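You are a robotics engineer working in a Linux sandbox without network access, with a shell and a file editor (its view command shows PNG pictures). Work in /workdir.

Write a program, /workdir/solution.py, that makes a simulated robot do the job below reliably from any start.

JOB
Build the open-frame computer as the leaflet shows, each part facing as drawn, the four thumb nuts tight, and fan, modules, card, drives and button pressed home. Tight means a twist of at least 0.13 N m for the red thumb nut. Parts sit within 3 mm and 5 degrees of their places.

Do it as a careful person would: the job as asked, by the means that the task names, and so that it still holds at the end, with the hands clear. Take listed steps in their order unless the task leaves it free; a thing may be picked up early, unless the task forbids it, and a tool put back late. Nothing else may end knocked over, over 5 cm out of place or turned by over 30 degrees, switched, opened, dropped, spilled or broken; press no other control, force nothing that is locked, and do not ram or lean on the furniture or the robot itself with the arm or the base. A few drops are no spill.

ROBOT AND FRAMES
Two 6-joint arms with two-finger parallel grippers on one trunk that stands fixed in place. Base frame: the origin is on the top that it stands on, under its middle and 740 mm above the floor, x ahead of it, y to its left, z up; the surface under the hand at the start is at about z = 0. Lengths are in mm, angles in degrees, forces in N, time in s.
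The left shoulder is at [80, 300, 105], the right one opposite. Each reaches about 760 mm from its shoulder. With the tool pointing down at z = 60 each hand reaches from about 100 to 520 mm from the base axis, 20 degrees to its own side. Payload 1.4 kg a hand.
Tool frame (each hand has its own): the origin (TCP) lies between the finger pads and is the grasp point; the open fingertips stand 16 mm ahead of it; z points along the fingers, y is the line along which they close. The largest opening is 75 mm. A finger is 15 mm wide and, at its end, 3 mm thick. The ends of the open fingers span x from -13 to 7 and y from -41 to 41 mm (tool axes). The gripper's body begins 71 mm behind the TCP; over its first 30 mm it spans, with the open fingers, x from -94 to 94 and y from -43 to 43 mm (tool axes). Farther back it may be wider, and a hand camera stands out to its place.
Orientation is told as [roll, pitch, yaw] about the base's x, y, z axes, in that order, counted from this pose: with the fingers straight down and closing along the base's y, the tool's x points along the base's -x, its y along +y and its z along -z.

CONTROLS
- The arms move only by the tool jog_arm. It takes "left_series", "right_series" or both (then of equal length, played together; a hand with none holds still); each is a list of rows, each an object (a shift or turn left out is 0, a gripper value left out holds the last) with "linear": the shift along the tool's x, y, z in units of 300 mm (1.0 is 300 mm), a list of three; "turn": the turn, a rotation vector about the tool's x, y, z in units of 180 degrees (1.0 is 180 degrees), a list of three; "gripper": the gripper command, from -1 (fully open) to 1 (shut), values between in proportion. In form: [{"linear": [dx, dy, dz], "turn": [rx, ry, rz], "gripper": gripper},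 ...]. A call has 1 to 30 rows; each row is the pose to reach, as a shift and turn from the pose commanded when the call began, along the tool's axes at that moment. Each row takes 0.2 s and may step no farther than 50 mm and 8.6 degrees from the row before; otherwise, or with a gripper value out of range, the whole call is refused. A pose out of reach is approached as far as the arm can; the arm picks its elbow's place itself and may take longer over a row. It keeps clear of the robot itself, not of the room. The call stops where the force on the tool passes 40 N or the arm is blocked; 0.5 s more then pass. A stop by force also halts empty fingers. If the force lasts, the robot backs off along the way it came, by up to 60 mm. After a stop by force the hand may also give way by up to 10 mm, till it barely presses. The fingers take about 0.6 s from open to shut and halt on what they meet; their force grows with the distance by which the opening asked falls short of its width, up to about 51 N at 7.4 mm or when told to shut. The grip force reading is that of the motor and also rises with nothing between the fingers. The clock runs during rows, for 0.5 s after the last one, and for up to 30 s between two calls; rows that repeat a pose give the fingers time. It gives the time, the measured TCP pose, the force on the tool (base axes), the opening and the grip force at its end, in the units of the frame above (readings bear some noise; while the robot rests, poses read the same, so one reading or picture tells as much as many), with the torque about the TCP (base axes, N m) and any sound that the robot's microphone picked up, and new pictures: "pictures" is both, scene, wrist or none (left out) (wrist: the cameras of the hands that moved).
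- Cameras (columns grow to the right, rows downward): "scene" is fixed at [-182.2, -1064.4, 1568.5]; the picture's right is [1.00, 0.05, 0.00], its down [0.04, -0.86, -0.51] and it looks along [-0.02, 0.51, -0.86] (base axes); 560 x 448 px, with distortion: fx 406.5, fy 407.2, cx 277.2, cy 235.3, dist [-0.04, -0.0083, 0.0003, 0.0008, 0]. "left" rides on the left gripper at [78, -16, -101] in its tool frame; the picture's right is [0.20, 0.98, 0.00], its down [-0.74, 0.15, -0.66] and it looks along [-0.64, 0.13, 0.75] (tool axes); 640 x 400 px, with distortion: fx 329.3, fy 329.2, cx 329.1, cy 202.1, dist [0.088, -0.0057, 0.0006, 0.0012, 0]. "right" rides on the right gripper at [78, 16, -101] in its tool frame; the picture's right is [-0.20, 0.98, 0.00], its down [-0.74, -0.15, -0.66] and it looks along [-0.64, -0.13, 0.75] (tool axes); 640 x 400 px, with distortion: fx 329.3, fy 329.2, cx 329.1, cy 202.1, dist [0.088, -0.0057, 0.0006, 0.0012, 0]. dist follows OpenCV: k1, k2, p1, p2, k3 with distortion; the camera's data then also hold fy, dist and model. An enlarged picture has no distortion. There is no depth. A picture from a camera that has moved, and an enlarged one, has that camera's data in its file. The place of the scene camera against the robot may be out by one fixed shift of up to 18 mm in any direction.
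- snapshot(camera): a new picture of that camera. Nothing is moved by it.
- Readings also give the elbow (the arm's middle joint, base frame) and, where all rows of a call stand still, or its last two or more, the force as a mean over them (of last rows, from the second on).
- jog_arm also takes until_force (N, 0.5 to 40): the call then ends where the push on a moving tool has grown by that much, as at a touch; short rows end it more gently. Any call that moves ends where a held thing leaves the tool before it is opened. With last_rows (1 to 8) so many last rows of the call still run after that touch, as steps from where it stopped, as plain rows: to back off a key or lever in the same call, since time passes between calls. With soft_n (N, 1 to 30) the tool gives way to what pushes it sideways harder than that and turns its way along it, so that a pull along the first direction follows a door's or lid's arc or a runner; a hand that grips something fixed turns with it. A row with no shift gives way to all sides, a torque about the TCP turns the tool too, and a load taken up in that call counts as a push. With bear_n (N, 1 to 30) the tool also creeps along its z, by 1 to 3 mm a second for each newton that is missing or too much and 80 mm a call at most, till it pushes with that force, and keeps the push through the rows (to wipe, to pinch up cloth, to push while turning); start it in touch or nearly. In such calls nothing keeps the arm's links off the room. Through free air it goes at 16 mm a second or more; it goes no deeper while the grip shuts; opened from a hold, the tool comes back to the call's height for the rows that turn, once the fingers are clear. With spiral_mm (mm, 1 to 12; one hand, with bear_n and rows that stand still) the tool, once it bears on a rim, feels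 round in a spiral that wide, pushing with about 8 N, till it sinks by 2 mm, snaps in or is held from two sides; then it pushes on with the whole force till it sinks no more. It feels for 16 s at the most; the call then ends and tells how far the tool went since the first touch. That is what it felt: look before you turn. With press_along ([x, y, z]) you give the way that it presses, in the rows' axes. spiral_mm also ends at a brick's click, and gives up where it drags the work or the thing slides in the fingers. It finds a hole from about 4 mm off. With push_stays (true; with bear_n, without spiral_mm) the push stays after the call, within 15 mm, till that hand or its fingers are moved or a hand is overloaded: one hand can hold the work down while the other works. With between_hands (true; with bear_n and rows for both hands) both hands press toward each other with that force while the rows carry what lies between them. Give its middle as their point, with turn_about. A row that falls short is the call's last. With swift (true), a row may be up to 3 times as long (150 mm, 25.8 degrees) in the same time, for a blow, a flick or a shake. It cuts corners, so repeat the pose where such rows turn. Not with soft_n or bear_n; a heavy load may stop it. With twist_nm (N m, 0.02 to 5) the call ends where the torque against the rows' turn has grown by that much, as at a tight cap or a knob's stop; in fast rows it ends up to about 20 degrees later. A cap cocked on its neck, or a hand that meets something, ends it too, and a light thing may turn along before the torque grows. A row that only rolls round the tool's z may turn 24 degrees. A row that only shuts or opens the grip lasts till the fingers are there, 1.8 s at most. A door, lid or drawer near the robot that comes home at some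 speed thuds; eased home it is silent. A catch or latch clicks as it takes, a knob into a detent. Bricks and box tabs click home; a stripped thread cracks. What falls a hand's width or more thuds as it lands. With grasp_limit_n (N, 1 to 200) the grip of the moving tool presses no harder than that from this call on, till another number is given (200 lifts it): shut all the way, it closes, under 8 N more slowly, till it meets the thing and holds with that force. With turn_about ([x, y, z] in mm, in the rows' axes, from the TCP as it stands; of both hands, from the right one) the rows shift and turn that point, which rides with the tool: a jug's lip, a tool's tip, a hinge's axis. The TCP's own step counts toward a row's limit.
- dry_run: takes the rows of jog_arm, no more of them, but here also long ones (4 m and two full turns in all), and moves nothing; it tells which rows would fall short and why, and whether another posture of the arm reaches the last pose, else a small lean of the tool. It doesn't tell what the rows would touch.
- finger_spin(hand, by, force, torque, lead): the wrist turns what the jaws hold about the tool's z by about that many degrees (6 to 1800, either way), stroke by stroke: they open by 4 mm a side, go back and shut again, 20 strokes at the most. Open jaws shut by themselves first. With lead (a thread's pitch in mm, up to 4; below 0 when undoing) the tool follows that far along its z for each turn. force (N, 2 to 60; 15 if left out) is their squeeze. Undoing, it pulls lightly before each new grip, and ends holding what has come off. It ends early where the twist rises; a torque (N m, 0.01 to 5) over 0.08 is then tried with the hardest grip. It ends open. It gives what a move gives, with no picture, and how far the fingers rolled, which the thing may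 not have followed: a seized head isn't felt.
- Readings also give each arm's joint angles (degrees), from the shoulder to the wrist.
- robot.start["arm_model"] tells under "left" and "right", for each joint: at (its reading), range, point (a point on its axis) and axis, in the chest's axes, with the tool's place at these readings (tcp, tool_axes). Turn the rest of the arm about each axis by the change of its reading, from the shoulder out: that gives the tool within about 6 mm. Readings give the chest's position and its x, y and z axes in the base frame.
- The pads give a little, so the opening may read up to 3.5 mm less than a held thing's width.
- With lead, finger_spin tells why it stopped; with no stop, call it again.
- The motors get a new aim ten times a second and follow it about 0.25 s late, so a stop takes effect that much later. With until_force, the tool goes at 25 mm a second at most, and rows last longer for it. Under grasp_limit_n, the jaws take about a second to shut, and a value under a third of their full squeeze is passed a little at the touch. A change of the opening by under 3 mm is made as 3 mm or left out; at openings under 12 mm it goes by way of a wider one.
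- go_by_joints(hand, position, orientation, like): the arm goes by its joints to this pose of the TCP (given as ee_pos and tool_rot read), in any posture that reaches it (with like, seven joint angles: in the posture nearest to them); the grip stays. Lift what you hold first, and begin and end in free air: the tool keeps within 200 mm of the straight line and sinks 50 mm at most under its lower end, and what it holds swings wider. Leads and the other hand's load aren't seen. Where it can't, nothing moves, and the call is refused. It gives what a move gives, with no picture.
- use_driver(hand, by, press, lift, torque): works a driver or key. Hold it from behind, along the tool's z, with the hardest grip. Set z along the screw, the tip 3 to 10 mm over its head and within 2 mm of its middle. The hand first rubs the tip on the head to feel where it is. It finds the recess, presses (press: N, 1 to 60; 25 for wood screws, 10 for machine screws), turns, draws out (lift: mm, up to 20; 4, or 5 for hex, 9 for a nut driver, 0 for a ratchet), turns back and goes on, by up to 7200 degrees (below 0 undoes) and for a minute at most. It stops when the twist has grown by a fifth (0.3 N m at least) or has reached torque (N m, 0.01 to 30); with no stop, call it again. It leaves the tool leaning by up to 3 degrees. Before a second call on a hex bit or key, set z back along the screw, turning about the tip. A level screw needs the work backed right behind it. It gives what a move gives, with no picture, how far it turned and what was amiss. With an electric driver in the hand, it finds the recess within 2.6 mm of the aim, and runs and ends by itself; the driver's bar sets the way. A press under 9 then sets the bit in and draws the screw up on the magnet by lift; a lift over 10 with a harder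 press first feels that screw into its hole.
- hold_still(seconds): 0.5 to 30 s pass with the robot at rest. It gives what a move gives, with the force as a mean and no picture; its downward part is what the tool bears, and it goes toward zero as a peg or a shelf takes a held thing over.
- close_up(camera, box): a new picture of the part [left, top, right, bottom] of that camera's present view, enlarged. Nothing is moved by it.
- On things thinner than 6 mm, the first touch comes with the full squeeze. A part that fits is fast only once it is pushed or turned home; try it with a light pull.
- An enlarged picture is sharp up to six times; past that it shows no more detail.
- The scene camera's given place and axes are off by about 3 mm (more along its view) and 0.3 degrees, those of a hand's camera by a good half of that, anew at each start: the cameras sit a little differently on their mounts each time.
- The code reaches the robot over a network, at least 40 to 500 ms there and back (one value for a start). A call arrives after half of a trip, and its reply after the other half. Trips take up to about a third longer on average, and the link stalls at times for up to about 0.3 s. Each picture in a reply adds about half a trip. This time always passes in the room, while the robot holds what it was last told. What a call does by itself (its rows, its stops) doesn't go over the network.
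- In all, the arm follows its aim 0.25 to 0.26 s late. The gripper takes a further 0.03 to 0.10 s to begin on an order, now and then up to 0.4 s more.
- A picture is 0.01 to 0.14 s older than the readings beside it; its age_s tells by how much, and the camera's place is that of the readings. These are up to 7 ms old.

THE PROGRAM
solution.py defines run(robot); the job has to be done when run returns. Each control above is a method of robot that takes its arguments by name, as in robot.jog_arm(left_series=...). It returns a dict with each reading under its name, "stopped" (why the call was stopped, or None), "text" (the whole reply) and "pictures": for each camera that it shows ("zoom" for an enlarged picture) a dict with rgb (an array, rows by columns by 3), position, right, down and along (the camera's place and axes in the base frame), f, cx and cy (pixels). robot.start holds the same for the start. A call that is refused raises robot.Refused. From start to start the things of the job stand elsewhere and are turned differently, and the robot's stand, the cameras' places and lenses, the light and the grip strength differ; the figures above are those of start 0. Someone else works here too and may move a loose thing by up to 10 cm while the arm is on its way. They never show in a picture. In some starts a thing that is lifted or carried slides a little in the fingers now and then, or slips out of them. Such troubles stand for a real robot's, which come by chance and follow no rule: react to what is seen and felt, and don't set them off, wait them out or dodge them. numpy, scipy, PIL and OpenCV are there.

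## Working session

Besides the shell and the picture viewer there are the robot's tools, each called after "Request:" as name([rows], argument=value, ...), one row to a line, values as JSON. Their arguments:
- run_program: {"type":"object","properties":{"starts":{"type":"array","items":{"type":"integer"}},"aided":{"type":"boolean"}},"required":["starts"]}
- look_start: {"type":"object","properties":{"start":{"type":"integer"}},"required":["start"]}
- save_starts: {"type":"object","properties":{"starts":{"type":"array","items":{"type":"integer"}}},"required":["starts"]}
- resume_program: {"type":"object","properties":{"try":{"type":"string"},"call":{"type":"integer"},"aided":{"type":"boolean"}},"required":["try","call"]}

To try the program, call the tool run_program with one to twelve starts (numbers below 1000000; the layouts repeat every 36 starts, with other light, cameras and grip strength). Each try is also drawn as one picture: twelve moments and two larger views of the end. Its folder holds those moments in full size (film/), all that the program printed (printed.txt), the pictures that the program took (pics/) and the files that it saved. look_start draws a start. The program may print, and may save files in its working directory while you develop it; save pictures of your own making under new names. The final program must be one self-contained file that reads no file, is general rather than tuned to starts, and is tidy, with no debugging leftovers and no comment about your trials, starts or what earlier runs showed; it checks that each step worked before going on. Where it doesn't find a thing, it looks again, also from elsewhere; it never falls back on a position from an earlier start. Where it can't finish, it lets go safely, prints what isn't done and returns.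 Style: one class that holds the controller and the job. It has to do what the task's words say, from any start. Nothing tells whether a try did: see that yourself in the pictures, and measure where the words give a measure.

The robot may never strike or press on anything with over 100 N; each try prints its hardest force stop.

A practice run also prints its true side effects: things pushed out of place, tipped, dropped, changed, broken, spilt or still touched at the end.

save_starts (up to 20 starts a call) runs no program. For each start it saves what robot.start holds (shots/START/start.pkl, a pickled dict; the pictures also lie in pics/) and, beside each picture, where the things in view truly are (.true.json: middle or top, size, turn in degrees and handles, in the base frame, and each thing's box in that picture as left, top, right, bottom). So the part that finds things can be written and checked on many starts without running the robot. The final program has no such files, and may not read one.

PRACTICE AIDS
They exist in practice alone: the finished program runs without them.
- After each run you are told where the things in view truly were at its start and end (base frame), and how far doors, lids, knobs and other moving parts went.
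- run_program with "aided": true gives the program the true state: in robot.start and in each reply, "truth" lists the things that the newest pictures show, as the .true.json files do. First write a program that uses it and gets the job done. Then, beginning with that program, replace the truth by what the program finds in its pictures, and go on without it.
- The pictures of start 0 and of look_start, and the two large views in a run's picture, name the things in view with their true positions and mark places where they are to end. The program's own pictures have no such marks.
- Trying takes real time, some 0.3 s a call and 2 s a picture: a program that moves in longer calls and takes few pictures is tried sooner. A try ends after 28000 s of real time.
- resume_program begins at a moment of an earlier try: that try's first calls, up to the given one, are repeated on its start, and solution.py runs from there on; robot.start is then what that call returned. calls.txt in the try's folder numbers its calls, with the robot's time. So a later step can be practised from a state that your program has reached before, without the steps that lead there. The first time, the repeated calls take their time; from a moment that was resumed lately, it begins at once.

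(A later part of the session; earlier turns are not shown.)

```bash
cd /workdir; sed -n 1,300p src/e_ctrl.py
```

```text
OFFSET, GIVE, SAG, BASE, TOOL, DRIFT = (slice(k, k + 6) for k in range(0, 36, 6))
DRIFT_COV = spread(.45, .13)
ARM_COV = block_diag(np.diag(np.r_[1.5, 2, 2.5, 3, 2.5, 4, .06, .03, .03, .05, .04, .04, .01, .3, .5, .8, .5, 1] ** 2),
                     spread([8, 6, 4], [.6, 1, .4]), spread(.8, .3), DRIFT_COV)
TILT = dict(module=(3, .3), card=(.3, 2), drive=(.3, 1))


class Builder:
    """The controller and the job."""

    def __init__(self, robot):
        self.robot, self.reply = robot, robot.start
        self.rng = np.random.default_rng(0)
        self.cov, self.paper = np.zeros((0, 0)), np.zeros(CHART.shape[:2])
        self.things, self.current, self.holds, self.snapped, self.last_seen = [], None, [], False, None
        self.arms = [self.make_arm('left', 1), self.make_arm('right', -1)]

    # ------------------------------------------------------------ readings and estimates

    def make_arm(self, name, side):
        arm = Record(name=name, side=side, home=at(60, 300 * side, 105), errors=np.zeros(36), woods=[],
                     held=None, grip=None, parked=False, synced=False, width=OPEN)
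        arm.errors[GIVE] = [-.38, -.07, -.06, -.13, -.15, -.16]
        arm.states = self.add_states(ARM_COV)
        arm.drift = slice(arm.states.stop - 6, arm.states.stop)
        reading = self.reading(arm)
        arm.read = arm.cmd = posture(arm.home, reading)
        arm.lens = self.reply['pictures'][name]
        arm.mount = arm.told_mount = inv(reading) @ camera_pose(arm.lens)
        return arm

    def add_states(self, cov):
        n = len(self.cov)
        self.cov = np.pad(self.cov, (0, len(cov)))
        self.cov[n:, n:] = cov
        return slice(n, n + len(cov))

    def add_thing(self, kind, T, cov):
        thing = Record(kind=kind, shape=SHAPES[kind], T=T, holder=None, placed=kind == 'frame',
                       origin=T, stand=None, shunned=0., merit=0., states=self.add_states(cov))
        self.things.append(thing)
        return thing

    def restart(self, thing, T, cov, holder=None):
        """Gives a thing a new pose, in the room or in a hand, and forgets what was known of it."""
        self.cov[thing.states] = self.cov[:, thing.states] = 0
        self.cov[thing.states, thing.states] = cov
        thing.T, thing.holder = T, holder

    def forget(self, thing):
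        """Gives up the place of a loose thing, and of its twin in the same stand."""
        self.last_seen = self.where(thing)
        self.things = [other for other in self.things if other.kind != thing.kind or other.placed
                       or norm(other.T[:3, 3] - thing.T[:3, 3]) > (1 if PARTS[thing.kind].stands else 60)]

    def allow_sliding(self):
        """Allows for the frame to have slid a little on the table, with all that is on it."""
        A, frame = np.zeros((len(self.cov), 6)), self.all_of('frame')[0]
        for thing in self.things:
            if thing.placed and thing.holder is None:
                A[thing.states] = adjoint(inv(thing.T) @ frame.T)
        self.cov += A @ spread([.6, .6, 0], [0, 0, .2]) @ A.T

    def all_of(self, kind):
        return [thing for thing in self.things if thing.kind == kind]

    def reading(self, arm):
        return at(*self.reply[arm.name + '_ee_pos'], *self.reply[arm.name + '_tool_rot'][::-1]) @ DOWN

    def call(self, control, **arguments):
        try:
            self.reply = getattr(self.robot, control)(**arguments)
        except self.robot.Refused as refusal:
            for arm in self.arms:
                if arm.name + '_series' in arguments or arguments.get('hand') == arm.name:
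                    arm.cmd, arm.synced = arm.read, False
            raise RuntimeError(f'the robot refuses: {refusal}') from None
        self.listen(self.reply)
        for arm in self.arms:
            arm.width = self.reply[arm.name + '_gripper_width']
            self.note_reading(arm, self.reading(arm))
            if arm.name + '_series' in arguments and (self.reply['stopped'] or 'out of reach' in self.reply['text']):
                arm.cmd, arm.synced = arm.read, False
                self.cov[arm.drift, arm.drift] += 2 * DRIFT_COV
        for arm in self.arms:
            if arm.held is not None and arm.width < .6 * PARTS[arm.held.kind].widths[arm.grip] - 1:
                self.lose(arm)
        return self.reply

    def listen(self, reply):
        """Notes the sounds with which a push fit goes home and comes out again."""
        heard = str(reply.get('heard'))
        self.snapped = (self.snapped or 'snap' in heard) and 'pop' not in heard
        return reply

    def lose(self, arm):
        thing, arm.held = arm.held, None
        self.restart(thing, self.where(thing), spread(2, 2))
        if not thing.placed:
            self.forget(thing)
        raise RuntimeError('it slipped out of the fingers')

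    def note_reading(self, arm, reading):
        """The part of an arm's error that no parameter explains is forgotten as the arm moves on."""
        read = posture(arm.home, reading)
        keep = np.exp(-np.abs(read - arm.read).sum() / 40)
        self.cov[arm.drift] *= keep
        self.cov[:, arm.drift] *= keep
        self.cov[arm.drift, arm.drift] += (1 - keep ** 2) * DRIFT_COV
        arm.errors[DRIFT] *= keep
        arm.read = read

    def lever(self, arm, q):
        """How hard the hand's weight pulls on each joint."""
        frames = chain(arm.home, q)
        return jacobian(frames, pose(p=apply(frames[6], (-35, 0, -110))))[2] / DEG / 300

    def joints(self, arm):
        x = arm.errors
        return arm.read + x[OFFSET] + x[GIVE] * (arm.cmd - arm.read) + x[SAG] * self.lever(arm, arm.read)

    def frames(self, arm, q):
        frames = chain(nudge(arm.home, arm.errors[BASE]), q)
        frames[..., 6, :, :] = frames[..., 6, :, :] @ nudge(EYE, arm.errors[TOOL] + arm.errors[DRIFT])
        return frames

    def tool(self, arm):
        return self.frames(arm, self.joints(arm))[6]

    def solve(self, arm, tool):
        return posture(nudge(arm.home, arm.errors[BASE]), tool @ inv(nudge(EYE, arm.errors[TOOL] + arm.errors[DRIFT])))

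    def where(self, thing):
        return thing.T if thing.holder is None else self.tool(thing.holder) @ thing.T

    def sensitivity(self, arm, T):
        """How a frame that rides on the arm's tool depends on all the states."""
        H = np.zeros((6, len(self.cov)))
        if arm is not None:
            frames = self.frames(arm, self.joints(arm))
            J, tool = jacobian(frames, T), adjoint(inv(T) @ frames[6])
            H[:, arm.states] = np.c_[J, J * (arm.cmd - arm.read), J * self.lever(arm, arm.read),
                                     adjoint(inv(T) @ arm.home), tool, tool]
        return H

    def correct(self, H, info, pull):
        """The Kalman update for a measurement given by its information matrix and vector."""
        gain = self.cov @ H.T @ inv(np.eye(len(H)) + info @ H @ self.cov @ H.T)
        change = gain @ pull
        self.cov -= gain @ info @ H @ self.cov
        self.cov = (self.cov + self.cov.T) / 2
        for arm in self.arms:
            arm.errors += change[arm.states]
        for thing in self.things:
            thing.T = nudge(thing.T, change[thing.states])

    # ------------------------------------------------------------ looking

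    def take(self, arm, point=None, size=60.):
        """A picture from the arm's camera; with a point, an enlarged one that is so many mm wide there."""
        if point is None:
            picture = self.listen(self.robot.snapshot(camera=arm.name))['pictures'][arm.name]
        else:
            wide, X = arm.lens, apply(inv(self.camera(arm)), point)
            whole = np.array(wide['rgb'].shape[1::-1])
            half = whole / 2 * np.clip(wide['f'] * size / max(X[2], 1) / whole[0], 1 / 6, 1)
            slope = X[:2] / max(X[2], 1)
            middle = np.clip(wide['f'] * slope * (1 + wide['dist'][0] * slope @ slope) + [wide['cx'], wide['cy']],
                             half, whole - half)
            corners = np.r_[middle - half, middle + half].tolist()
            picture = self.listen(self.robot.close_up(camera=arm.name, box=corners))['pictures']['zoom']
        self.note_reading(arm, camera_pose(picture) @ inv(arm.told_mount))
        view = make_view(picture)
        view.arm, view.grippers = arm, [gripper_shape(each.width) for each in self.arms]
        view.up = self.camera(arm)[2, :3]
        return view

    def scene(self, view, without=None):
        """All that is known, in the frame of the view's camera."""
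        seen = inv(self.camera(view.arm))
        return ([(gripper, seen @ self.tool(arm)) for gripper, arm in zip(view.grippers, self.arms)]
                + [(thing.shape, seen @ self.where(thing)) for thing in self.things if thing is not without])

    def camera(self, arm):
        return self.tool(arm) @ arm.mount

    def expect(self, arm, thing):
        """Where the arm's camera should see a thing, and how that depends on all the states."""
        W = self.where(thing)
        H = self.sensitivity(thing.holder, W) - self.sensitivity(arm, W)
        H[:, thing.states] += np.eye(6)
        return inv(self.camera(arm)) @ W, H

    def upset(self, thing=None, arm=None):
        """The covariance, over all states, of a sudden shift of a thing and of a fault in what is known of an arm."""
        cov = np.zeros(self.cov.shape)
        if thing is not None and thing.holder is None:
            cov[thing.states, thing.states] = spread([3, 3, 2], [3, 3, 5]) * min(1, 60 / thing.shape.radius)
        elif thing is not None:
            A = adjoint(inv(thing.T) @ at(z=PAD))
            cov[thing.states, thing.states] = A @ spread([3, .3, 3], [1, 6, 1.5]) @ A.T
        if arm is not None:
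            cov[arm.states, arm.states] = .08 * ARM_COV
        return cov

    def learn(self, view, thing, found):
        """Updates all states with a fit."""
        prior, H = self.expect(view.arm, thing)
        eye = apply(inv(found.M), (0, 0, 0))
        ray = np.r_[eye * (norm(eye) * .2 / view.f + .25) / thing.shape.radius, 0, 0, 0]
        soften = inv(np.eye(6) + found.info @ (spread(.1, 7 / thing.shape.radius) + np.outer(ray, ray)))
        self.correct(H, soften @ found.info, soften @ (found.pull + found.info @ between(prior, found.M)))

    def measure(self, view, thing, upsets=()):
        """Fits a thing to a view, and learns from it if the fit is good. Returns the fit, or None if too little shows.
        upsets: covariances to allow for in turn, each with the score under which it is tried and the one it must reach."""
        (prior, H), others = self.expect(view.arm, thing), self.scene(view, thing)
        cov, allowed = H @ self.cov @ H.T + spread(.2, .1), 0
        found = fit(view, thing.shape, prior, cov, others, self.rng)
        if found is None or found.count < 20:
            return None
        for upset, poor, ample in upsets:
            score = found.score * found.good
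            other = fit(view, thing.shape, prior, cov + H @ upset @ H.T, others, self.rng) if score < poor else None
            if other is not None and other.good and other.score > max(score + .08, ample) and other.count > .7 * found.count:
                found, allowed = other, upset
        if found.good:
            self.cov += allowed
            self.learn(view, thing, found)
        return found

    def look(self, arm, things, point=None, size=60., subject=None):
        """Measures things in a new picture and returns the kinds that are clearly made out. The subject may have shifted.
        In a wide picture the first large thing also puts the arm's calibration to the test."""
        view, seen, untested = self.take(arm, point, size), set(), point is None
        for thing in things:
            upsets = [(self.upset(None, arm), .65, .4)] if untested and thing.holder is None else []
            if thing is subject and thing.holder is self.partner(arm):
                upset = self.upset(thing) + self.upset(None, thing.holder) / 4
                upsets = [(upset, .45, .55)] if PARTS[thing.kind].round else [(upset, .55, .45), (9 * upset, .45, .55)]
            elif thing is subject:
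                upsets = [(self.upset(thing), .65, .4), (9 * self.upset(thing), .45, .55)]
            found = self.measure(view, thing, upsets)
            untested &= found is None or found.count < 100
            if found is not None and found.good and found.score > .43:
                seen.add(thing.kind)
        return seen

    def calibrate_mount(self, arm):
        """Finds where the camera sits from the outline of the open fingers."""
        view = self.take(arm, apply(self.tool(arm), (0, 0, -4)), 115)
        found = fit(view, gripper_shape(arm.width, 1.), inv(arm.mount), spread(2, .1), [], self.rng)
        if found is not None and found.score > .4:
            arm.mount = inv(found.M)
        return found is not None and found.score > .4

    # ------------------------------------------------------------ room to move

    def slack(self, arm, q):
        """Degrees left to the nearest joint limit."""
        both = np.stack([q, q - arm.errors[OFFSET]])
        return np.nan_to_num(np.minimum(both - LOW, HIGH - both).min((0, -1)), nan=-99)

    def balls(self, arm, q, width, load=None):
        """Balls that fill the arm, its hand and a load (shape, pose in the hand) for each posture, their radii, and
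        the gap that is left before the robot holds that hand off its upper arm or chest, or the wrist passes over its base."""
        q, hand = np.reshape(q, (-1, 6)), hand_balls(width, arm.side)
        if load is not None:
            hand = np.r_[hand, np.insert(apply(load[1], load[0].hull), 3, 0, 1)]
        frames, told = self.frames(arm, q), chain(EYE, q - arm.errors[OFFSET])
        links = np.stack([(frames[:, link] @ np.r_[p, 1.])[:, :3] for link, p, _ in ARM_BALLS], 1)
        X = apply(inv(told[:, 1]) @ told[:, 6], hand[:, :3])
        flange = apply(arm.home @ told[:, 6], [(-44, 0, -90), (-44, 0, -128)])
        own = np.min([(norm(X - np.clip(X, 0, [0, 0, 264])) - hand[:, 3]).min(1) - 52,
                      norm(flange - np.clip(flange, [-20, 0, 0], [-20, 0, 165])).min(1) - 100,
                      (inv(told[:, 0]) @ told[:, 4])[:, 0, 3] / 2 - 30], 0)
        return np.concatenate([links, apply(frames[:, 6], hand[:, :3])], 1), np.r_[[r for _, _, r in ARM_BALLS], hand[:, 3]], own

    def obstacles(self, arm, moved=(), other=None, parked=False):
        """Boxes round all that the arm must not touch. moved: pairs of a thing and another pose for it, or None;
        other: another posture and opening for the other arm."""
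        poses = [[at(z=-50), at(-12, 0, 20), at(-12, 0, 50), at(-12, 0, 450)]]
        halves = [[(2000, 2000, 50), (52, 52, 20), (46, 46, 50), (30, 30, 400)]]
        for each in self.arms:
            poses.append([each.home @ at(z=-70), each.home @ at(z=-100)])
            halves.append([(38, 38, 35), (38, 102, 12)])
        for thing in self.things:
            T = next((T for one, T in moved if one is thing), None if thing.holder is arm else self.where(thing))
            if T is not None:
                poses.append(T @ thing.shape.box_poses)
                halves.append(thing.shape.box_halves)
        partner = self.partner(arm)
        centres, radii, _ = self.balls(partner, *(other or ((self.parking(partner), 0) if parked else
                                                           (self.joints(partner), partner.width))))
        back = inv(np.concatenate(poses))
        return Record(turns=back[:, :3, :3].transpose(0, 2, 1), shifts=back[:, :3, 3], halves=np.concatenate(halves),
                      centres=centres[0], radii=radii)

    def partner(self, arm):
        return self.arms[arm is self.arms[0]]
```

```bash
cd /workdir; sed -n 300,545p src/e_ctrl.py
```

```text
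        return self.arms[arm is self.arms[0]]

    def clearance(self, arm, q, width, room, load=None, wary=False):
        """The narrowest gap between the arm and the obstacles, up to 30 mm, for each posture. If wary, the thick
        parts of the arm count as thicker still."""
        centres, radii, own = self.balls(arm, q, width, load)
        radii, n = radii + wary * np.clip(.5 * radii - .7, 0, 8), len(ARM_BALLS)
        return np.minimum(2 * own, [min(gap(room, points[2:n], radii[2:n]), gap(room, points[n:], radii[n:])) for points in centres])

    def load(self, arm):
        return None if arm.held is None else (arm.held.shape, arm.held.T)

    def route(self, arm, goal, width, roundabout):
        """Postures that lead to the goal with room to spare, or None."""
        start, room, load = self.joints(arm), self.obstacles(arm), self.load(arm)
        ends = self.frames(arm, np.array([start, goal]))[:, 6, :3, 3]
        tight = self.clearance(arm, [start, goal], width, room, load)

        def free(a, b, margin):
            q = np.linspace(a, b, int(np.abs((b - a) * [8, 8, 6, 4.5, 3.5, 2]).sum() / 14) + 2)
            away = cdist(self.frames(arm, q)[:, 6, :3, 3], ends)
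            need = np.minimum((np.minimum(tight * .7, tight - 1.5) + .25 * away).min(1), margin)
            order = self.rng.permutation(len(q))
            return all((self.clearance(arm, q[k], width, room, load) >= need[k]).all()
                       for k in np.array_split(order, len(q) // 6 + 1))

        def raised(q):
            T = self.frames(arm, q)[6]
            lifted = self.solve(arm, at(z=self.rng.uniform(20, 110)) @ T)
            if self.rng.random() < .5 or self.slack(arm, lifted) < 2:
                lifted = q + self.rng.uniform([-8, -35, -20, -30, -8, -15], [8, 0, 25, 10, 8, 15]) * self.rng.uniform(.2, 1.3)
            return np.clip(lifted, LOW + 8, HIGH - 8)

        for margin in (22, 14, 8) if tight[1] > -2 else ():
            if not roundabout and free(start, goal, margin):
                return [goal]
            trees = [[[start]], [[goal]]]
            for attempt in range(70):
                grow, far = trees[attempt % 2], trees[1 - attempt % 2]
                branch = grow[self.rng.integers(len(grow)) if attempt > 12 else 0]
                q = raised(branch[-1] + (far[0][0] - branch[-1]) * self.rng.choice([0, 0, .5 * self.rng.random()]))
                if free(branch[-1], q, margin):
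                    grow.append(branch + [q])
                    for twig in sorted(far, key=lambda twig: norm(twig[-1] - q))[:3]:
                        if free(q, twig[-1], margin):
                            path = grow[-1] + twig[::-1]
                            return (path[::-1] if attempt % 2 else path)[1:]
        return None

    # ------------------------------------------------------------ moving

    def series(self, arm, commands):
        """The rows for joint commands; a turn runs on past half a circle."""
        steps = [between(chain(arm.home, arm.cmd)[6], T) for T in chain(arm.home, commands)[:, 6]]
        for before, step in zip(steps, steps[1:]):
            if norm(step[3:] - before[3:]) > np.pi:
                step[3:] *= 1 - 2 * np.pi / norm(step[3:])
        return {arm.name + '_series': [dict(linear=(s[:3] / 300).tolist(), turn=(s[3:] / np.pi).tolist()) for s in steps]}

    def permits(self, arm, postures):
        """Whether the robot, which keeps well clear of itself, would let the arm go through these postures."""
        knots = [self.joints(arm), *postures]
        path = np.concatenate([np.linspace(a, b, 30 // len(postures) + 1)[1:] for a, b in zip(knots, knots[1:])])
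        try:
            return 'would meet' not in self.robot.dry_run(**self.series(arm, [self.command(arm, q, 0) for q in path]))['text']
        except self.robot.Refused:
            return True

    def drive(self, arm, commands, **options):
        """Sends joint commands as rows. Returns whether all of them ran."""
        arm.parked, dense, last = False, [], arm.cmd
        for q in commands:
            step = between(*chain(arm.home, [last, q])[:, 6])
            rows = max(norm(step[:3]) / 45, norm(step[3:]) / DEG / 7.5) / (3 if options.get('swift') else 1)
            dense += list(np.linspace(last, q, int(rows) + 2)[1:])
            last = q
        for k in range(0, len(dense), 30):
            series, arm.cmd = self.series(arm, dense[k:k + 30]), dense[k:k + 30][-1]
            self.call('jog_arm', **series, **options)
            if arm.cmd is arm.read:
                return False
        return True

    def go_to(self, arm, command):
        """Lets the robot take the arm to a posture, without regard to the room."""
        T = chain(arm.home, command)[6]
        angles = Rotation.from_matrix((T @ DOWN)[:3, :3]).as_euler('xyz', degrees=True)
        arm.cmd = command
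        self.call('go_by_joints', hand=arm.name, position=T[:3, 3].tolist(), orientation=angles.tolist())
        arm.synced = True

    def sync(self, arm):
        """Makes the commanded pose known again; if the robot refuses that here, the shoulder is raised a little first."""
        for attempt in range(4):
            try:
                return self.go_to(arm, np.clip(arm.cmd, LOW + attempt, HIGH - attempt))
            except RuntimeError:
                need(attempt < 3, 'the arm is stuck')
                self.drive(arm, [np.clip(arm.cmd - [0, 3, 0, 1, 0, 0], LOW, HIGH)])
                arm.cmd = arm.read

    def set_fingers(self, arm, width, **options):
        value = float(np.clip(1 - 2 * width / OPEN, -1, 1))
        self.call('jog_arm', **{arm.name + '_series': [dict(gripper=value)]}, **options)

    def friction(self, arm, q):
        """How far the command leads each joint when it moves down (first row) and up."""
        return FRICTION + FRICTION_BY_LOAD * np.abs(self.lever(arm, q))

    def burden(self, arm, q):
        """How far the command leads each joint to bear what is held."""
        if arm.held is None:
            return 0
        centre = apply(self.frames(arm, q)[6] @ arm.held.T, arm.held.shape.middle)
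        return -PARTS[arm.held.kind].weight * self.thrust(arm, q, centre)

    def thrust(self, arm, q, point, force=(0, 0, -1)):
        """How far the command leads each joint to push with a force at a point of the room."""
        return np.array(force) @ jacobian(self.frames(arm, q), pose(p=point))[:3] / DEG / STIFFNESS

    def command(self, arm, q, direction, extra=0.):
        """The command that drags each joint up (1) or down (-1) to this posture, or lets it rest there (0)."""
        x, friction = arm.errors, self.friction(arm, q)
        lead = friction.mean(0) + direction * (np.ptp(friction, axis=0) / 2 + extra) + self.burden(arm, q)
        return np.clip(q - x[OFFSET] - x[SAG] * self.lever(arm, q) + (1 - x[GIVE]) * lead, LOW, HIGH)

    def follow(self, arm, postures, speed=28., rest=2):
        """Goes through postures at up to so many mm a row, slowly at both ends."""
        knots = np.array([self.joints(arm)] + list(postures))
        fine = np.concatenate([np.linspace(a, b, 12, endpoint=False) for a, b in zip(knots, knots[1:])] + [knots[-1:]])
        tools = chain(arm.home, fine)[:, 6]
        strides = np.maximum(norm(np.diff(tools[:, :3, 3], axis=0)), 3.5 * norm(np.diff(tools[:, :3, :3], axis=0).reshape(-1, 9)) / DEG)
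        along, marks = np.r_[0, np.cumsum(strides + 1e-6)], [0.]
        while marks[-1] < along[-1]:
            marks.append(marks[-1] + min(speed, 6 + .7 * marks[-1], 2.5 + .4 * (along[-1] - marks[-1])))
        path = np.stack([np.interp(marks[1:], along, column) for column in fine.T], 1)
        q, direction, commands = knots[0], np.zeros(6), []
        for goal in path:
            going = np.abs(goal - q) > .08
            q, direction = np.where(going, goal, q), np.where(going, np.sign(goal - q), direction)
            commands.append(self.command(arm, q, direction))
        return self.drive(arm, commands + commands[-1:] * rest + [self.command(arm, q, 0)] * (rest > 0))

    def slide(self, arm, goal, speed=8., rest=2):
        """Takes the tool straight to a pose."""
        T = self.tool(arm)
        step = between(T, goal)
        q = self.solve(arm, np.array([nudge(T, step * u) for u in np.linspace(0, 1, int(norm(step[:3]) / 8) + 2)[1:]]))
        q = q[np.cumprod(self.slack(arm, q) > -3) > 0]
        return len(q) > 0 and self.follow(arm, q, speed, rest)

    def travel(self, arm, goal, width=None, beyond=()):
        """Takes the arm to a posture by a free way, provided that it can go on from there to the postures beyond."""
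        self.sync(arm)
        for attempt in range(4):
            path = self.route(arm, goal, max(arm.width, width or 0), attempt > 0)
            if path is None:
                break
            if self.permits(arm, [*path, *beyond]):
                return self.follow(arm, path)
        return False

    def settle(self, arm, T, goal, allowed, dip=False, tries=6):
        """Small moves of the surest joints till the frame T on the tool is at the goal, to within what is allowed
        along and about its axes (mm, degrees); with dip, till a dip would take it there. Returns the moves made."""
        allowed, extra = np.array(allowed) * [1, 1, 1, DEG, DEG, DEG], np.zeros(6)
        subsets = np.array(list(itertools.product((0, 1), repeat=6)))
        for attempt in range(tries):
            q = self.joints(arm)
            frames = self.frames(arm, q)
            error, J = between(frames[6] @ T, goal) / allowed, jacobian(frames, frames[6] @ T) / allowed[:, None]
            if dip:
                error, J = error - J[:, 1] * error[2] / J[2, 1], J - np.outer(J[:, 1], J[2] / J[2, 1])
            J = J * subsets[:, None]
            moves = np.linalg.solve(J.transpose(0, 2, 1) @ J + .1 * np.eye(6), (error @ J)[..., None])
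            costs = (((J @ moves)[..., 0] - error) ** 2).sum(1) + ((J * SCATTER) ** 2).sum((1, 2)) * .4
            if np.abs(error).max() < 1 or costs.argmin() == 0:
                return attempt
            move = moves[costs.argmin(), :, 0]
            direction = np.sign(move) * (np.abs(move) > .02)
            if not self.drive(arm, [self.command(arm, q + move, direction, extra)] * 3 + [self.command(arm, q + move, 0)]):
                break
            if norm(self.reply[arm.name + '_force']) > 12:
                break
            extra = np.clip(extra + .5 * direction * (q + move - self.joints(arm)), -.2, .6)
        return tries

    def dip(self, arm, T, depth):
        """Lowers the frame T on the tool by the shoulder alone, which keeps it from straying."""
        q, shoulder = self.joints(arm), np.eye(6)[1]
        frames = self.frames(arm, q)
        angle = -depth / jacobian(frames, frames[6] @ T)[2, 1]
        steps = np.r_[np.linspace(0, angle, int(abs(depth) / 2.5) + 2), angle]
        return self.drive(arm, [self.command(arm, q + step * shoulder, shoulder * np.sign(angle)) for step in steps])

    def insight(self, arm, tool, thing):
        """The information about a held thing that a close view would give with the arm's tool at this pose."""
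        camera, holder = tool @ arm.mount, thing.holder
        M = inv(camera) @ self.where(thing)
        f = np.clip(320 * M[2, 3] / (thing.shape.radius + 15), 330, 1950)
        view = Record(f=f, centre=[320, 200] - f * M[:2, 3] / max(M[2, 3], 1), up=camera[2, :3],
                      valid=np.pad(np.ones((400, 640), bool), 1))
        others = [(gripper_shape(arm.width), tool), (gripper_shape(holder.width), self.tool(holder))]
        others += [(one.shape, one.T) for one in self.things if one.placed]
        e = visible_edges(view, thing.shape, M, [(model, inv(camera) @ T) for model, T in others], 100)
        return weighted_slopes(view, e, e.weight / 2 * np.clip(norm(e.change) ** 2, .05, 1)) @ e.J

    def vantages(self, arm, point):
        """Random postures in which the camera has a point in view beside the fingers, its distances and lines of sight."""
        bearing = np.arctan2(*(point - arm.home[:3, 3])[1::-1]) / DEG
        q = self.rng.uniform([bearing - 60, -50, -40, -70, -60, -100], [bearing + 60, 50, 60, 75, 60, 100], (12000, 6))
        cameras = self.frames(arm, q)[:, 6] @ arm.mount
        distance = norm(point - cameras[:, :3, 3])
        sight = (point - cameras[:, :3, 3]) / distance[:, None]
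        x, y, z = np.einsum('ni,nij->jn', sight, cameras[:, :3, :3])
        usable = (self.slack(arm, q) > 6) & (np.abs(x) < .5) & (z > 0) & (y > -.42) & (y < .6 * np.abs(x) - .25) & (sight[:, 2] < -.22)
        return q[usable], distance[usable], sight[usable]

    def watch(self, arm, point, thing, allowed):
        """Puts the arm's camera where it best sees what the other arm holds over a point, if it can."""
        other, room = self.partner(arm), self.obstacles(arm, [(thing, None)])
        q, distance, sight = self.vantages(arm, point)
        tools, first = self.frames(arm, q)[:, 6], point - self.camera(other)[:3, 3]
        usable = (norm(tools[:, :2, 3] - point[:2]) > 170) & (tools[:, 2, 3] > 70)
        costs = distance / 150 + sight[:, 2] ** 2 + norm(q - self.joints(arm)) / 300
        aslant = 3 * (sight @ first / norm(first)) ** 2 + 2 * (sight[:, :2] @ first[:2] / norm(first[:2])) ** 2
        known, options = self.insight(other, self.tool(other), thing) + inv(spread(3, 3)), []
        for k in sorted(np.flatnonzero(usable), key=lambda k: costs[k] + aslant[k] * (1, .2)[k % 2] + .5 * (1 - k % 2)):
            if len(options) < 36 and self.clearance(arm, q[k], arm.width, room)[0] > 28:
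                line = point - sight[k] * np.geomspace(7, distance[k], 50)[:, None]
                hidden = np.clip(3 - gap(room, line, .08 * norm(line - point)), 0, 8)
                doubt = np.sqrt(np.diag(inv(known + self.insight(arm, tools[k], thing))) / np.diag(allowed))
                options.append((costs[k] + aslant[k] / 3 + hidden / 2 + 2 * norm(doubt), k))
        return any(self.travel(arm, q[k]) for _, k in sorted(options)[:2])

    def parking(self, arm):
        return np.array([45. * arm.side, -14, 0, 80, 0, 0])

    def park(self, arm):
        if not arm.parked:
            if not self.travel(arm, self.parking(arm)) and self.tool(arm)[2, 3] > 170:
                self.go_to(arm, self.parking(arm))
            arm.parked = norm(self.joints(arm) - self.parking(arm)) < 20
        if arm.held is None and arm.width > 3:
            self.set_fingers(arm, 0)
```

```bash
cd /workdir; cat src/f_find.py src/g_plan.py
```

```text
    # ------------------------------------------------------------ finding the parts

    def missing(self):
        return list(KIT - Counter(thing.kind for thing in self.things))

    def read_colours(self, view):
        """Judges the view's colours against the table's. Returns whether the table's colour is known."""
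        arm, camera, (height, width) = view.arm, self.camera(view.arm), view.valid.shape
        v, u = np.mgrid[1:height:3, 1:width:3]
        sight = rays(view, np.c_[u.ravel(), v.ravel()])
        down = sight @ camera[:3, :3].T
        masks = (cast(self.scene(view)[:2], sight, view.up)[1] >= 0,
                 on_table(camera[:3, 3] - down * camera[2, 3] / np.minimum(down[:, 2:], -1e-3)))
        hands, table = (cv2.resize(cv2.dilate(mask.reshape(u.shape).astype(np.uint8), np.ones((3, 3))), (width, height)) > 0
                        for mask in masks)
        view.open = view.valid & ~hands
        view.unexplained = view.open & table
        tones = np.log(cv2.GaussianBlur(view.rgb.astype(np.float32), (0, 0), .6) + 10) @ OPPONENT.T.astype(np.float32)
        wood = tones[view.unexplained & (tones[..., 1] > .12) & (tones[..., 2] > .2)]
        if len(wood) > 5000:
            arm.woods.append(np.median(wood, 0))
        if arm.woods:
            view.maps = colour_maps(tones - np.median(arm.woods[-1:] * (len(arm.woods) // 2) + arm.woods, 0))
        return bool(arm.woods)

    def examine(self, view, sighting, place, turn=EYE):
        """Fits the edges of a part that has been spotted. The fit's merit is 0 unless it is convincing."""
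        sought, T, back = sighting.sought, sighting.T, inv(self.camera(view.arm))
        model, W = SHAPES[sought.kind], T @ place @ turn
        flat = pose(T[:3, :3], W[:3, 3])
        H, eye, A = self.sensitivity(view.arm, flat), inv(back @ flat)[:3, 3], adjoint(inv(W) @ flat)
        doubt, tilt = np.sqrt(np.diag(H @ self.cov @ H.T)), np.array(TILT.get(sought.kind, (.15, .15))) + 4 * sighting.raised
        shifts = np.eye(3) * (.05 * model.radius + 1.5) ** 2 + np.outer(eye, eye) * (doubt[2] / norm(eye) + .04 * sighting.raised) ** 2
        cov = A @ block_diag(shifts, np.diag((np.r_[tilt + .4, 5] * DEG + doubt[3:]) ** 2)) @ A.T
        others = self.scene(view)[:2] + [(one, back @ T @ there) for one, there in sought.members if there is not place]
        found = fit(view, model, back @ W, cov, others, self.rng)
        self.note('spotted', view, (sought.kind, sighting.agreement, found, W))
        if found is None or found.count < 15 or not found.good or found.score < .42 or found.score * sighting.agreement < CONVINCING:
            return Record(merit=0.)
        found.merit, found.cov = found.score * sighting.agreement, cov
        found.freedom = A @ spread([40, 40, .4 + 20 * sighting.raised], [*tilt * (1 + sighting.raised), 15]) @ A.T
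        return found

    def recognise(self, view, sighting, place):
        """Takes a spotted part whose edges fit for a known thing or a new one. Returns the thing, or None."""
        arm, kind, W, stand = view.arm, sighting.sought.kind, sighting.T @ place, sighting.sought.stand
        turns = PARTS[kind].turns if kind in PARTS else [EYE]
        known = min((thing for thing in self.all_of(kind) if thing.holder is None and not any(thing is one for one in view.matched)),
                    key=lambda thing: norm(thing.T[:3, 3] - W[:3, 3]), default=None)
        turn = EYE if known is None or W[2, 2] < .7 else min(turns, key=lambda turn: norm(between(known.T, W @ turn)[3:]))
        found = self.examine(view, sighting, place, turn)
        if not found.merit:
            return None
        if known is not None:
            prior, H = self.expect(arm, known)
            step, room = between(prior, found.M), H @ self.cov @ H.T + inv(found.info + inv(found.cov)) + spread(.7, .5)
            step[5] *= len(turns) < 5
            if step @ inv(room) @ step > 35:
                if norm(step[:3]) < 18 + .1 * known.shape.radius and norm(step[3:]) < 12 * DEG:
                    self.cov += self.upset(None if known.placed else known, arm)
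                else:
                    known = None
        if known is None:
            known = self.add_thing(kind, W @ turn, found.freedom)
        self.learn(view, known, found)
        known.merit, known.stand = min(known.merit + found.merit, 1.2), stand and (stand, place)
        return known

    def explain(self, view, camera, members):
        """Keeps the search off the part of a view that these shapes fill."""
        hull = np.concatenate([apply(inv(camera) @ T, model.hull) for model, T in members])
        if hull[:, 2].max() > 20:
            outline = cv2.convexHull(project(view, hull[hull[:, 2] > 20]).astype(np.int32))
            view.unexplained &= cv2.fillConvexPoly(np.zeros(view.open.shape, np.uint8), outline, 1) == 0

    def discover(self, view, patterns, patience=2):
        """Finds things in a wide view by their colours."""
        view.matched = []
        for kind in dict.fromkeys(sought.kind for sought in patterns) if self.read_colours(view) else ():
            camera, found, failed = self.camera(view.arm), [], []
            sightings = [one for sought in patterns if sought.kind == kind for one in spot(view, camera, sought, self.rng)]
            for sighting in sorted(sightings, key=lambda one: -one.agreement):
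                sought, T, count = sighting.sought, sighting.T, len(view.matched)
                steps = [between(T, other) for other, tried in failed if tried is sought]
                if sighting.agreement < .45 or len(failed) >= patience:
                    break
                if (any(norm(between(T, other)[:3]) < 1.2 * sought.radius for other, _ in found)
                        or any(norm(step[:3]) < .15 * sought.radius and (abs(step[5]) < .3 or sought.radius < 25) for step in steps)):
                    continue
                for place in sought.places:
                    sighting.T = level(self.camera(view.arm) @ inv(camera) @ T)
                    view.matched += filter(None, [self.recognise(view, sighting, place)])
                (found if len(view.matched) > count else failed).append((T, sought))
                if len(view.matched) > count:
                    self.explain(view, camera, [(model, T @ place) for model, place in sought.members])
            self.weed(view, kind)
        if view.arm.woods:
            self.chart(view)

    def seek(self, view, kind, patterns):
        """Looks for a part that has gone astray, however and on whatever it has come to rest."""
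        if not self.read_colours(view):
            return
        camera, view.matched = self.camera(view.arm), self.all_of(kind)
        for thing in view.matched:
            self.explain(view, camera, [(thing.shape, self.where(thing))])
        sightings = [one for sought in patterns + FALLEN if sought.kind == kind for raised in (False, True)[:1 + (not sought.stand)]
                     for one in spot(view, camera, sought, self.rng, raised)[:3] if one.agreement > .4]
        fits = [self.examine(view, one, one.sought.places[0]) for one in sightings]
        if any(fitted.merit for fitted in fits):
            best, fitted = max(zip(sightings, fits), key=lambda pair: pair[1].merit * (1 - .15 * pair[0].raised))
            best.T = camera @ fitted.M @ inv(best.sought.places[0]) if best.raised else best.T
            found = list(filter(None, [self.recognise(view, best, place) for place in best.sought.places]))
            if found and not self.confirm(found[0]):
                self.things = [thing for thing in self.things if not any(thing is one for one in found)]

    def confirm(self, thing):
        """Looks at a thing from elsewhere. Returns whether it is made out."""
        for _ in range(2):
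            arm = self.overlook(apply(thing.T, thing.shape.middle), 150 + thing.shape.radius)
            if arm is not None:
                self.look(arm, self.by_size())
                if self.inspect(arm, thing, 30):
                    return True
        return False

    def weed(self, view, kind):
        """Drops the least convincing things of a kind where they overlap or are too many."""
        for thing in self.all_of(kind):
            X = apply(inv(self.camera(view.arm)) @ self.where(thing), thing.shape.hull)
            if not any(thing is one for one in view.matched) and X[:, 2].min() > 20 and lookup(view.open, project(view, X)).mean() > .9:
                thing.merit *= .6
        kept = []
        for thing in sorted(self.all_of(kind), key=lambda one: -one.merit - 9 * (one.holder is not None or one.placed and kind != 'frame')):
            if len(kept) < KIT[kind] and all(norm(self.where(thing)[:3, 3] - self.where(one)[:3, 3]) > 13 for one in kept):
                kept.append(thing)
            else:
                self.things = [one for one in self.things if one is not thing]

    def add_stands(self):
        """Puts a stand under each part that has lately been seen to rest on one."""
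        for thing in [thing for thing in self.things if thing.stand]:
            (kind, place), thing.stand = thing.stand, None
            self.things = [other for other in self.things if other.kind != kind]
            self.add_thing(kind, level(thing.T @ inv(place)), spread([3, 3, .3], [.15, .15, 2]))

    def chart(self, view):
        """Adds to a map of the table where a view shows paper and where wood."""
        X = apply(inv(self.camera(view.arm)), CHART)
        paper = view.open * (view.maps[list(TONES).index('white')] - view.maps[0])
        self.paper += lookup(paper, project(view, X)) * (X[..., 2] > 20)

    def add_leaflet(self):
        """Puts the leaflet, which only stands in the way, where the map shows paper along its foot and wood round it."""
        foot = np.arange(-200, 201, 10) - 96j
        probes = np.r_[foot + 8j, foot + 24j, foot - 10j, [side * x - 85j for side in (-1, 1) for x in range(218, 260, 4)]]
        signs, best = np.where(np.arange(len(probes)) < 2 * len(foot), 1, -1), np.array([580., 0, -90])
        for reach in ([130, 600, 40], [15, 60, 5]):
            guesses = best + self.rng.uniform(-1, 1, (40000, 3)) * reach
            points = (guesses[:, :2] @ [1, 1j])[:, None] + np.exp(1j * guesses[:, 2:] * DEG) * probes
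            best = guesses[(lookup(np.tanh(self.paper), np.stack([points.real, points.imag + 900], -1) / 5) @ signs).argmax()]
        self.add_thing('leaflet', at(*best[:2], 0, best[2]), spread(0, 0))

    def survey(self, arm, roll, phase=0.):
        """Sweeps the camera over the arm's half of the table and yields its views."""
        for swing in (np.arange(-100, 101, 28.5) + phase) * arm.side * np.sign(roll):
            T = arm.home @ at(yaw=swing) @ at(285 - 45 * (abs(swing) > 60), 0, 75, 0, -16) @ at(yaw=roll * arm.side) @ DOWN
            if self.travel(arm, self.solve(arm, T)):
                yield self.take(arm)

    def overlook(self, point, height=230):
        """Takes a camera to some place from which it looks down on a point. Returns its arm, or None."""
        for arm in sorted(self.free_arms(), key=lambda arm: norm(arm.home[:3, 3] - point) * self.rng.uniform(1, 1.3)):
            q, distance, sight = self.vantages(arm, point)
            room, costs = self.obstacles(arm), np.abs(distance - height) / 60 + 3 * sight[:, 2] + self.rng.random(len(q))
            for k in np.argsort(costs)[:30]:
                if self.frames(arm, q[k])[6, 2, 3] > height / 2 + 15 and self.clearance(arm, q[k], arm.width, room)[0] > 28:
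                    if self.travel(arm, q[k]):
                        return arm
                    break

    def search(self, kinds):
        """Looks again till all things of these kinds are known: where one was last seen, then everywhere."""
        def wanted():
            return [kind for kind in self.missing() if kind in kinds]

        def views():
            for spread_out in (0, 0, 50, 80, 80, 120, 120) if self.last_seen is not None else ():
                arm = self.overlook(np.r_[self.last_seen[:2, 3] + self.rng.normal(0, spread_out, 2), 10])
                if arm is not None:
                    yield self.take(arm)
            for arm, roll in itertools.product(self.free_arms(), (-50, 20, 95)):
                self.park(self.partner(arm))
                yield from self.survey(arm, roll, self.rng.uniform(-14, 14))

        patterns = [sought for sought in DELIVERED + LEFT_OVER
                    if sum(thing.placed for thing in self.all_of(sought.kind)) + len(sought.places) <= KIT[sought.kind]]
        for view in views() if wanted() else ():
            if self.last_seen is None:
                self.discover(view, patterns)
            else:
                self.seek(view, wanted()[0], patterns)
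            if not wanted():
                break
        self.add_stands()

    def follow_frame(self):
        """Finds the frame again after it has been moved, and takes all that is on it along."""
        frame = self.all_of('frame')[0]
        old, load = frame.T, [thing for thing in self.things if thing.placed and thing is not frame]
        sought = pattern('frame', 'black', [at(z=PLATE_Z)], None, [(thing.shape, inv(level(old)) @ thing.T) for thing in load])
        self.things = [thing for thing in self.things if not thing.placed]
        for spread_out in (0, 30, 60, 60, 90, 90):
            arm = None if self.all_of('frame') else self.overlook(old[:3, 3] + self.rng.normal(0, [spread_out, spread_out, 0]))
            if arm is not None:
                self.discover(self.take(arm), [sought], 4)
        found = self.all_of('frame')
        for thing in load if found else ():
            self.restart(thing, found[0].T @ inv(old) @ thing.T, spread(1, .5))
        self.things += load + [frame] * (not found)

    def free_arms(self):
        return [arm for arm in self.arms if arm.held is None]

    def begin(self):
        for arm in self.arms:
            self.sync(arm)
            self.calibrate_mount(arm)
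            self.slide(arm, at(-50, 0, 45) @ self.tool(arm), 15)
            self.set_fingers(arm, 0)
            self.park(arm)
        for arm in self.arms:
            for roll in (-85, 85):
                for view in self.survey(arm, roll):
                    self.discover(view, DELIVERED)
            self.park(arm)
        self.add_leaflet()
        self.search(KIT)
    # ------------------------------------------------------------ choosing grips and ways

    def reach_cost(self, arm, tools, lift):
        """How hard it is to reach tool poses, back off from them and lift from them."""
        stops = np.stack([tools, tools @ at(z=-BACK), at(z=lift) @ tools])
        slack = self.slack(arm, self.solve(arm, stops)).min(0)
        return np.where(slack > 2.5, 3 * np.exp(-np.maximum(slack, 0) / 7), np.inf)

    def crowding(self, arm, tool, width, room, push=0.):
        """What it costs to work this close to other things, and to push here, for which the command lies far beyond."""
        q = self.solve(arm, np.array([tool, tool @ at(z=-BACK / 2), tool @ at(z=-BACK)]))
        least = self.clearance(arm, q, width, room, wary=True).min()
        hindrance = np.clip(-self.balls(arm, q[0] + push * self.thrust(arm, q[0], tool[:3, 3]), width)[2][0] / 4, 0, 8) if push else 0
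        if least > 0:
            return 3 * np.exp(-least / 2) + hindrance
        return 3 - least + hindrance if least > -8 and self.clearance(arm, q, width, room).min() > 0 else np.inf

    def opening(self, thing, width, putting=False):
        return np.minimum(width + 2 * (3.5 if putting else PARTS[thing.kind].play), OPEN)

    def all_grips(self, thing):
        """The grips on a thing, the one with which it is held as it has come to be."""
        tools = PARTS[thing.kind].grips.copy()
        if thing.holder is not None:
            tools[thing.holder.grip] = inv(thing.T)
        return tools

    def station(self, thing, T, putting):
        """The costs of taking a thing from T, or putting it there, for each arm (rows) and grip, and a function that
        tells for one of them what crowding adds, and which way round the thing is best put or how the hand best comes."""
        part, rooms = PARTS[thing.kind], [self.obstacles(arm, [(thing, T)], parked=True) for arm in self.arms]
        tools = T @ (part.turns @ self.all_grips(thing)[:, None] if putting else part.askew)
        unfit = part.rescue != (T[2, 2] < .7)
        costs = np.array([self.reach_cost(arm, tools, part.mouth + 18 if putting else part.rise + 5) for arm in self.arms])
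        costs += (part.costs / 2 + 4 * putting * part.aside + 5 * (1 + tools[:, 0, 2, 2]))[:, None]
        costs += 10 * part.rescue[:, None] if putting else np.abs(SKEWS[:tools.shape[1]]) * .8 + 60 * unfit[:, None]

        @functools.cache
        def crowded(side, k):
            width, push = self.opening(thing, part.widths[k], putting), part.push * (putting and part.snaps and not part.aside[k])
            (turn,), cost = cheapest(costs[side, k], lambda turn: self.crowding(self.arms[side], at(z=2) @ tools[k, turn],
                                                                                width, rooms[side], push))
            return np.inf if cost == np.inf else cost - costs[side, k].min(), part.turns[turn] if putting else part.askew[k, turn]

        return costs.min(2) + thing.shunned, crowded

    def outset(self, thing):
        """As station, for a thing where it is now."""
        if thing.holder is None:
            return self.station(thing, thing.T, False)
        costs = np.full((2, len(PARTS[thing.kind].grips)), np.inf)
        costs[int(thing.holder.side < 0), thing.holder.grip] = 0
        return costs, lambda side, k: (0, EYE)

    def carriage(self, taking, putting):
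        """The best arm and grip for two stations, and its cost."""
        def extra(side, k):
            cost = taking[1](side, k)[0]
            return cost + putting[1](side, k)[0] if cost < np.inf else cost

        (side, k), cost = cheapest(taking[0] + putting[0], extra)
        return Record(cost=cost, holds=[(self.arms[side], k)], spot=None)

    def free_spots(self, thing, lie=EYE):
        """Random places on the table with room for a thing that lies like this."""
        room, hull = self.obstacles(self.arms[0], [(thing, None)], parked=True), apply(at(z=31) @ lie, thing.shape.hull)
        spots = [at(x, y, 0, yaw) for x, y, yaw in self.rng.uniform([120, -450, 0], [450, 450, 360], (500, 3))]
        return np.array([T for T in spots if gap(room, T[None, :3, 3] + [0, 0, 90], np.array([60.])) > 0
                         and gap(room, apply(T, hull), np.zeros(len(hull))) >= 29.9][:200]).reshape(-1, 4, 4)

    def relay(self, thing, taking, putting):
        """The best way to a spot on the table from which the thing can be taken on with another grip or arm.
        What has fallen over is set down at a slant from which it rights itself."""
        part, spots = PARTS[thing.kind], self.free_spots(thing)
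        slanted = spots @ (at(z=2, pitch=18) if part.rescue[taking[0].min(0).argmin()] else EYE)
        tools = slanted[:, None] @ self.all_grips(thing)
        there = np.stack([self.reach_cost(arm, tools, 25) + 5 * (1 + tools[..., 2, 2]) for arm in self.arms], 1)
        alike = cdist((part.turns[:, None] @ part.grips).reshape(-1, 16), part.grips.reshape(-1, 16)).argmin(1)
        first = taking[0][:, alike.reshape(len(part.turns), -1)].min(1)
        ways = {}

        def extra(s):
            ways[s] = self.carriage(taking, self.station(thing, slanted[s], True))
            return ways[s].cost + self.carriage(self.station(thing, spots[s], False), putting).cost - costs[s]

        costs = (there + first).min((1, 2)) + (there + putting[0]).min((1, 2))
        (s,), cost = cheapest(costs, extra, 8)
        return Record(cost=cost + 4, holds=ways[s].holds if cost < np.inf else [], spot=slanted[s])

    def meeting(self, thing, left, right):
        """The best pose in the air at which both arms can hold a thing with these grips, and its cost."""
        part, grips, count = PARTS[thing.kind], self.all_grips(thing)[[left, right]], 5000
        poses = np.tile(EYE, (count, 1, 1))
        poses[:, :3, :3] = Rotation.random(count, self.rng).as_matrix()
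        poses[:, :3, 3] = self.rng.uniform([220, -90, 190], [440, 90, 340], (count, 3)) - poses[:, :3, :3] @ thing.shape.middle
        costs = sum(self.reach_cost(arm, poses @ grip, 0) for arm, grip in zip(self.arms, grips))
        widths = self.opening(thing, part.widths[[left, right]])

        def extra(k):
            q = [self.solve(arm, poses[k] @ grip) for arm, grip in zip(self.arms, grips)]
            rooms = [self.obstacles(arm, [(thing, poses[k])], other=(q[1 - side], widths[1 - side]))
                     for side, arm in enumerate(self.arms)]
            return sum(map(self.crowding, self.arms, poses[k] @ grips, widths, rooms))

        (k,), cost = cheapest(costs, extra, 6)
        return poses[k], cost

    def passage(self, thing, taking, putting):
        """The best chain of hands and grips that pass a thing on in the air."""
        part, gaps = PARTS[thing.kind], hand_gaps(thing.kind)
        own = part.costs / 4 + 10 * part.rescue
        passing = np.where(gaps > 2, 4 + 5 * np.exp(-np.maximum(gaps, 0) / 12) + own + own[:, None], np.inf)
        first, last, known = taking[0].copy(), putting[0].copy(), set()
        for _ in range(300):
            layers = [first]
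            for _ in range(3):
                layers.append(np.array([(passing + layers[-1][1]).min(1), (passing.T + layers[-1][0]).min(1)]))
            totals = np.array(layers[1:]) + last
            count, side, k = np.unravel_index(totals.argmin(), totals.shape)
            if totals.min() == np.inf:
                break
            holds = [(side, k)]
            for layer in layers[count::-1]:
                side, k = 1 - side, ((passing.T if side else passing)[k] + layer[1 - side]).argmin()
                holds.insert(0, (side, k))
            pairs = [(a[1], b[1]) if a[0] == 0 else (b[1], a[1]) for a, b in zip(holds, holds[1:])]
            checks = [(first, holds[0], lambda *hold: taking[1](*hold)), (last, holds[-1], lambda *hold: putting[1](*hold))]
            checks += [(passing, pair, lambda *pair: self.meeting(thing, *pair)[::-1]) for pair in pairs]
            checks = [(costs, index, check) for costs, index, check in checks if (id(costs), index) not in known]
            if not checks:
                return Record(cost=totals.min(), holds=[(self.arms[side], k) for side, k in holds], spot=None)
            costs, index, check = checks[0]
            known.add((id(costs), index))
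            extra = check(*index)[0]
            costs[index] += max(extra - 1.5, 0) if costs is passing else extra
        return Record(cost=np.inf)

    def best_way(self, things, goal):
        """Which of these things to take to the goal, and how."""
        stations = [(thing, self.outset(thing), self.station(thing, goal, True)) for thing in things]
        ways = [(self.carriage(taking, putting), thing) for thing, taking, putting in stations]
        if min(way.cost for way, _ in ways) > (9 if PARTS[things[0].kind].stands else 14):
            detour = self.relay if PARTS[things[0].kind].stands else self.passage
            ways += [(detour(*station), station[0]) for station in stations]
        return min(ways, key=lambda way: way[0].cost)
```

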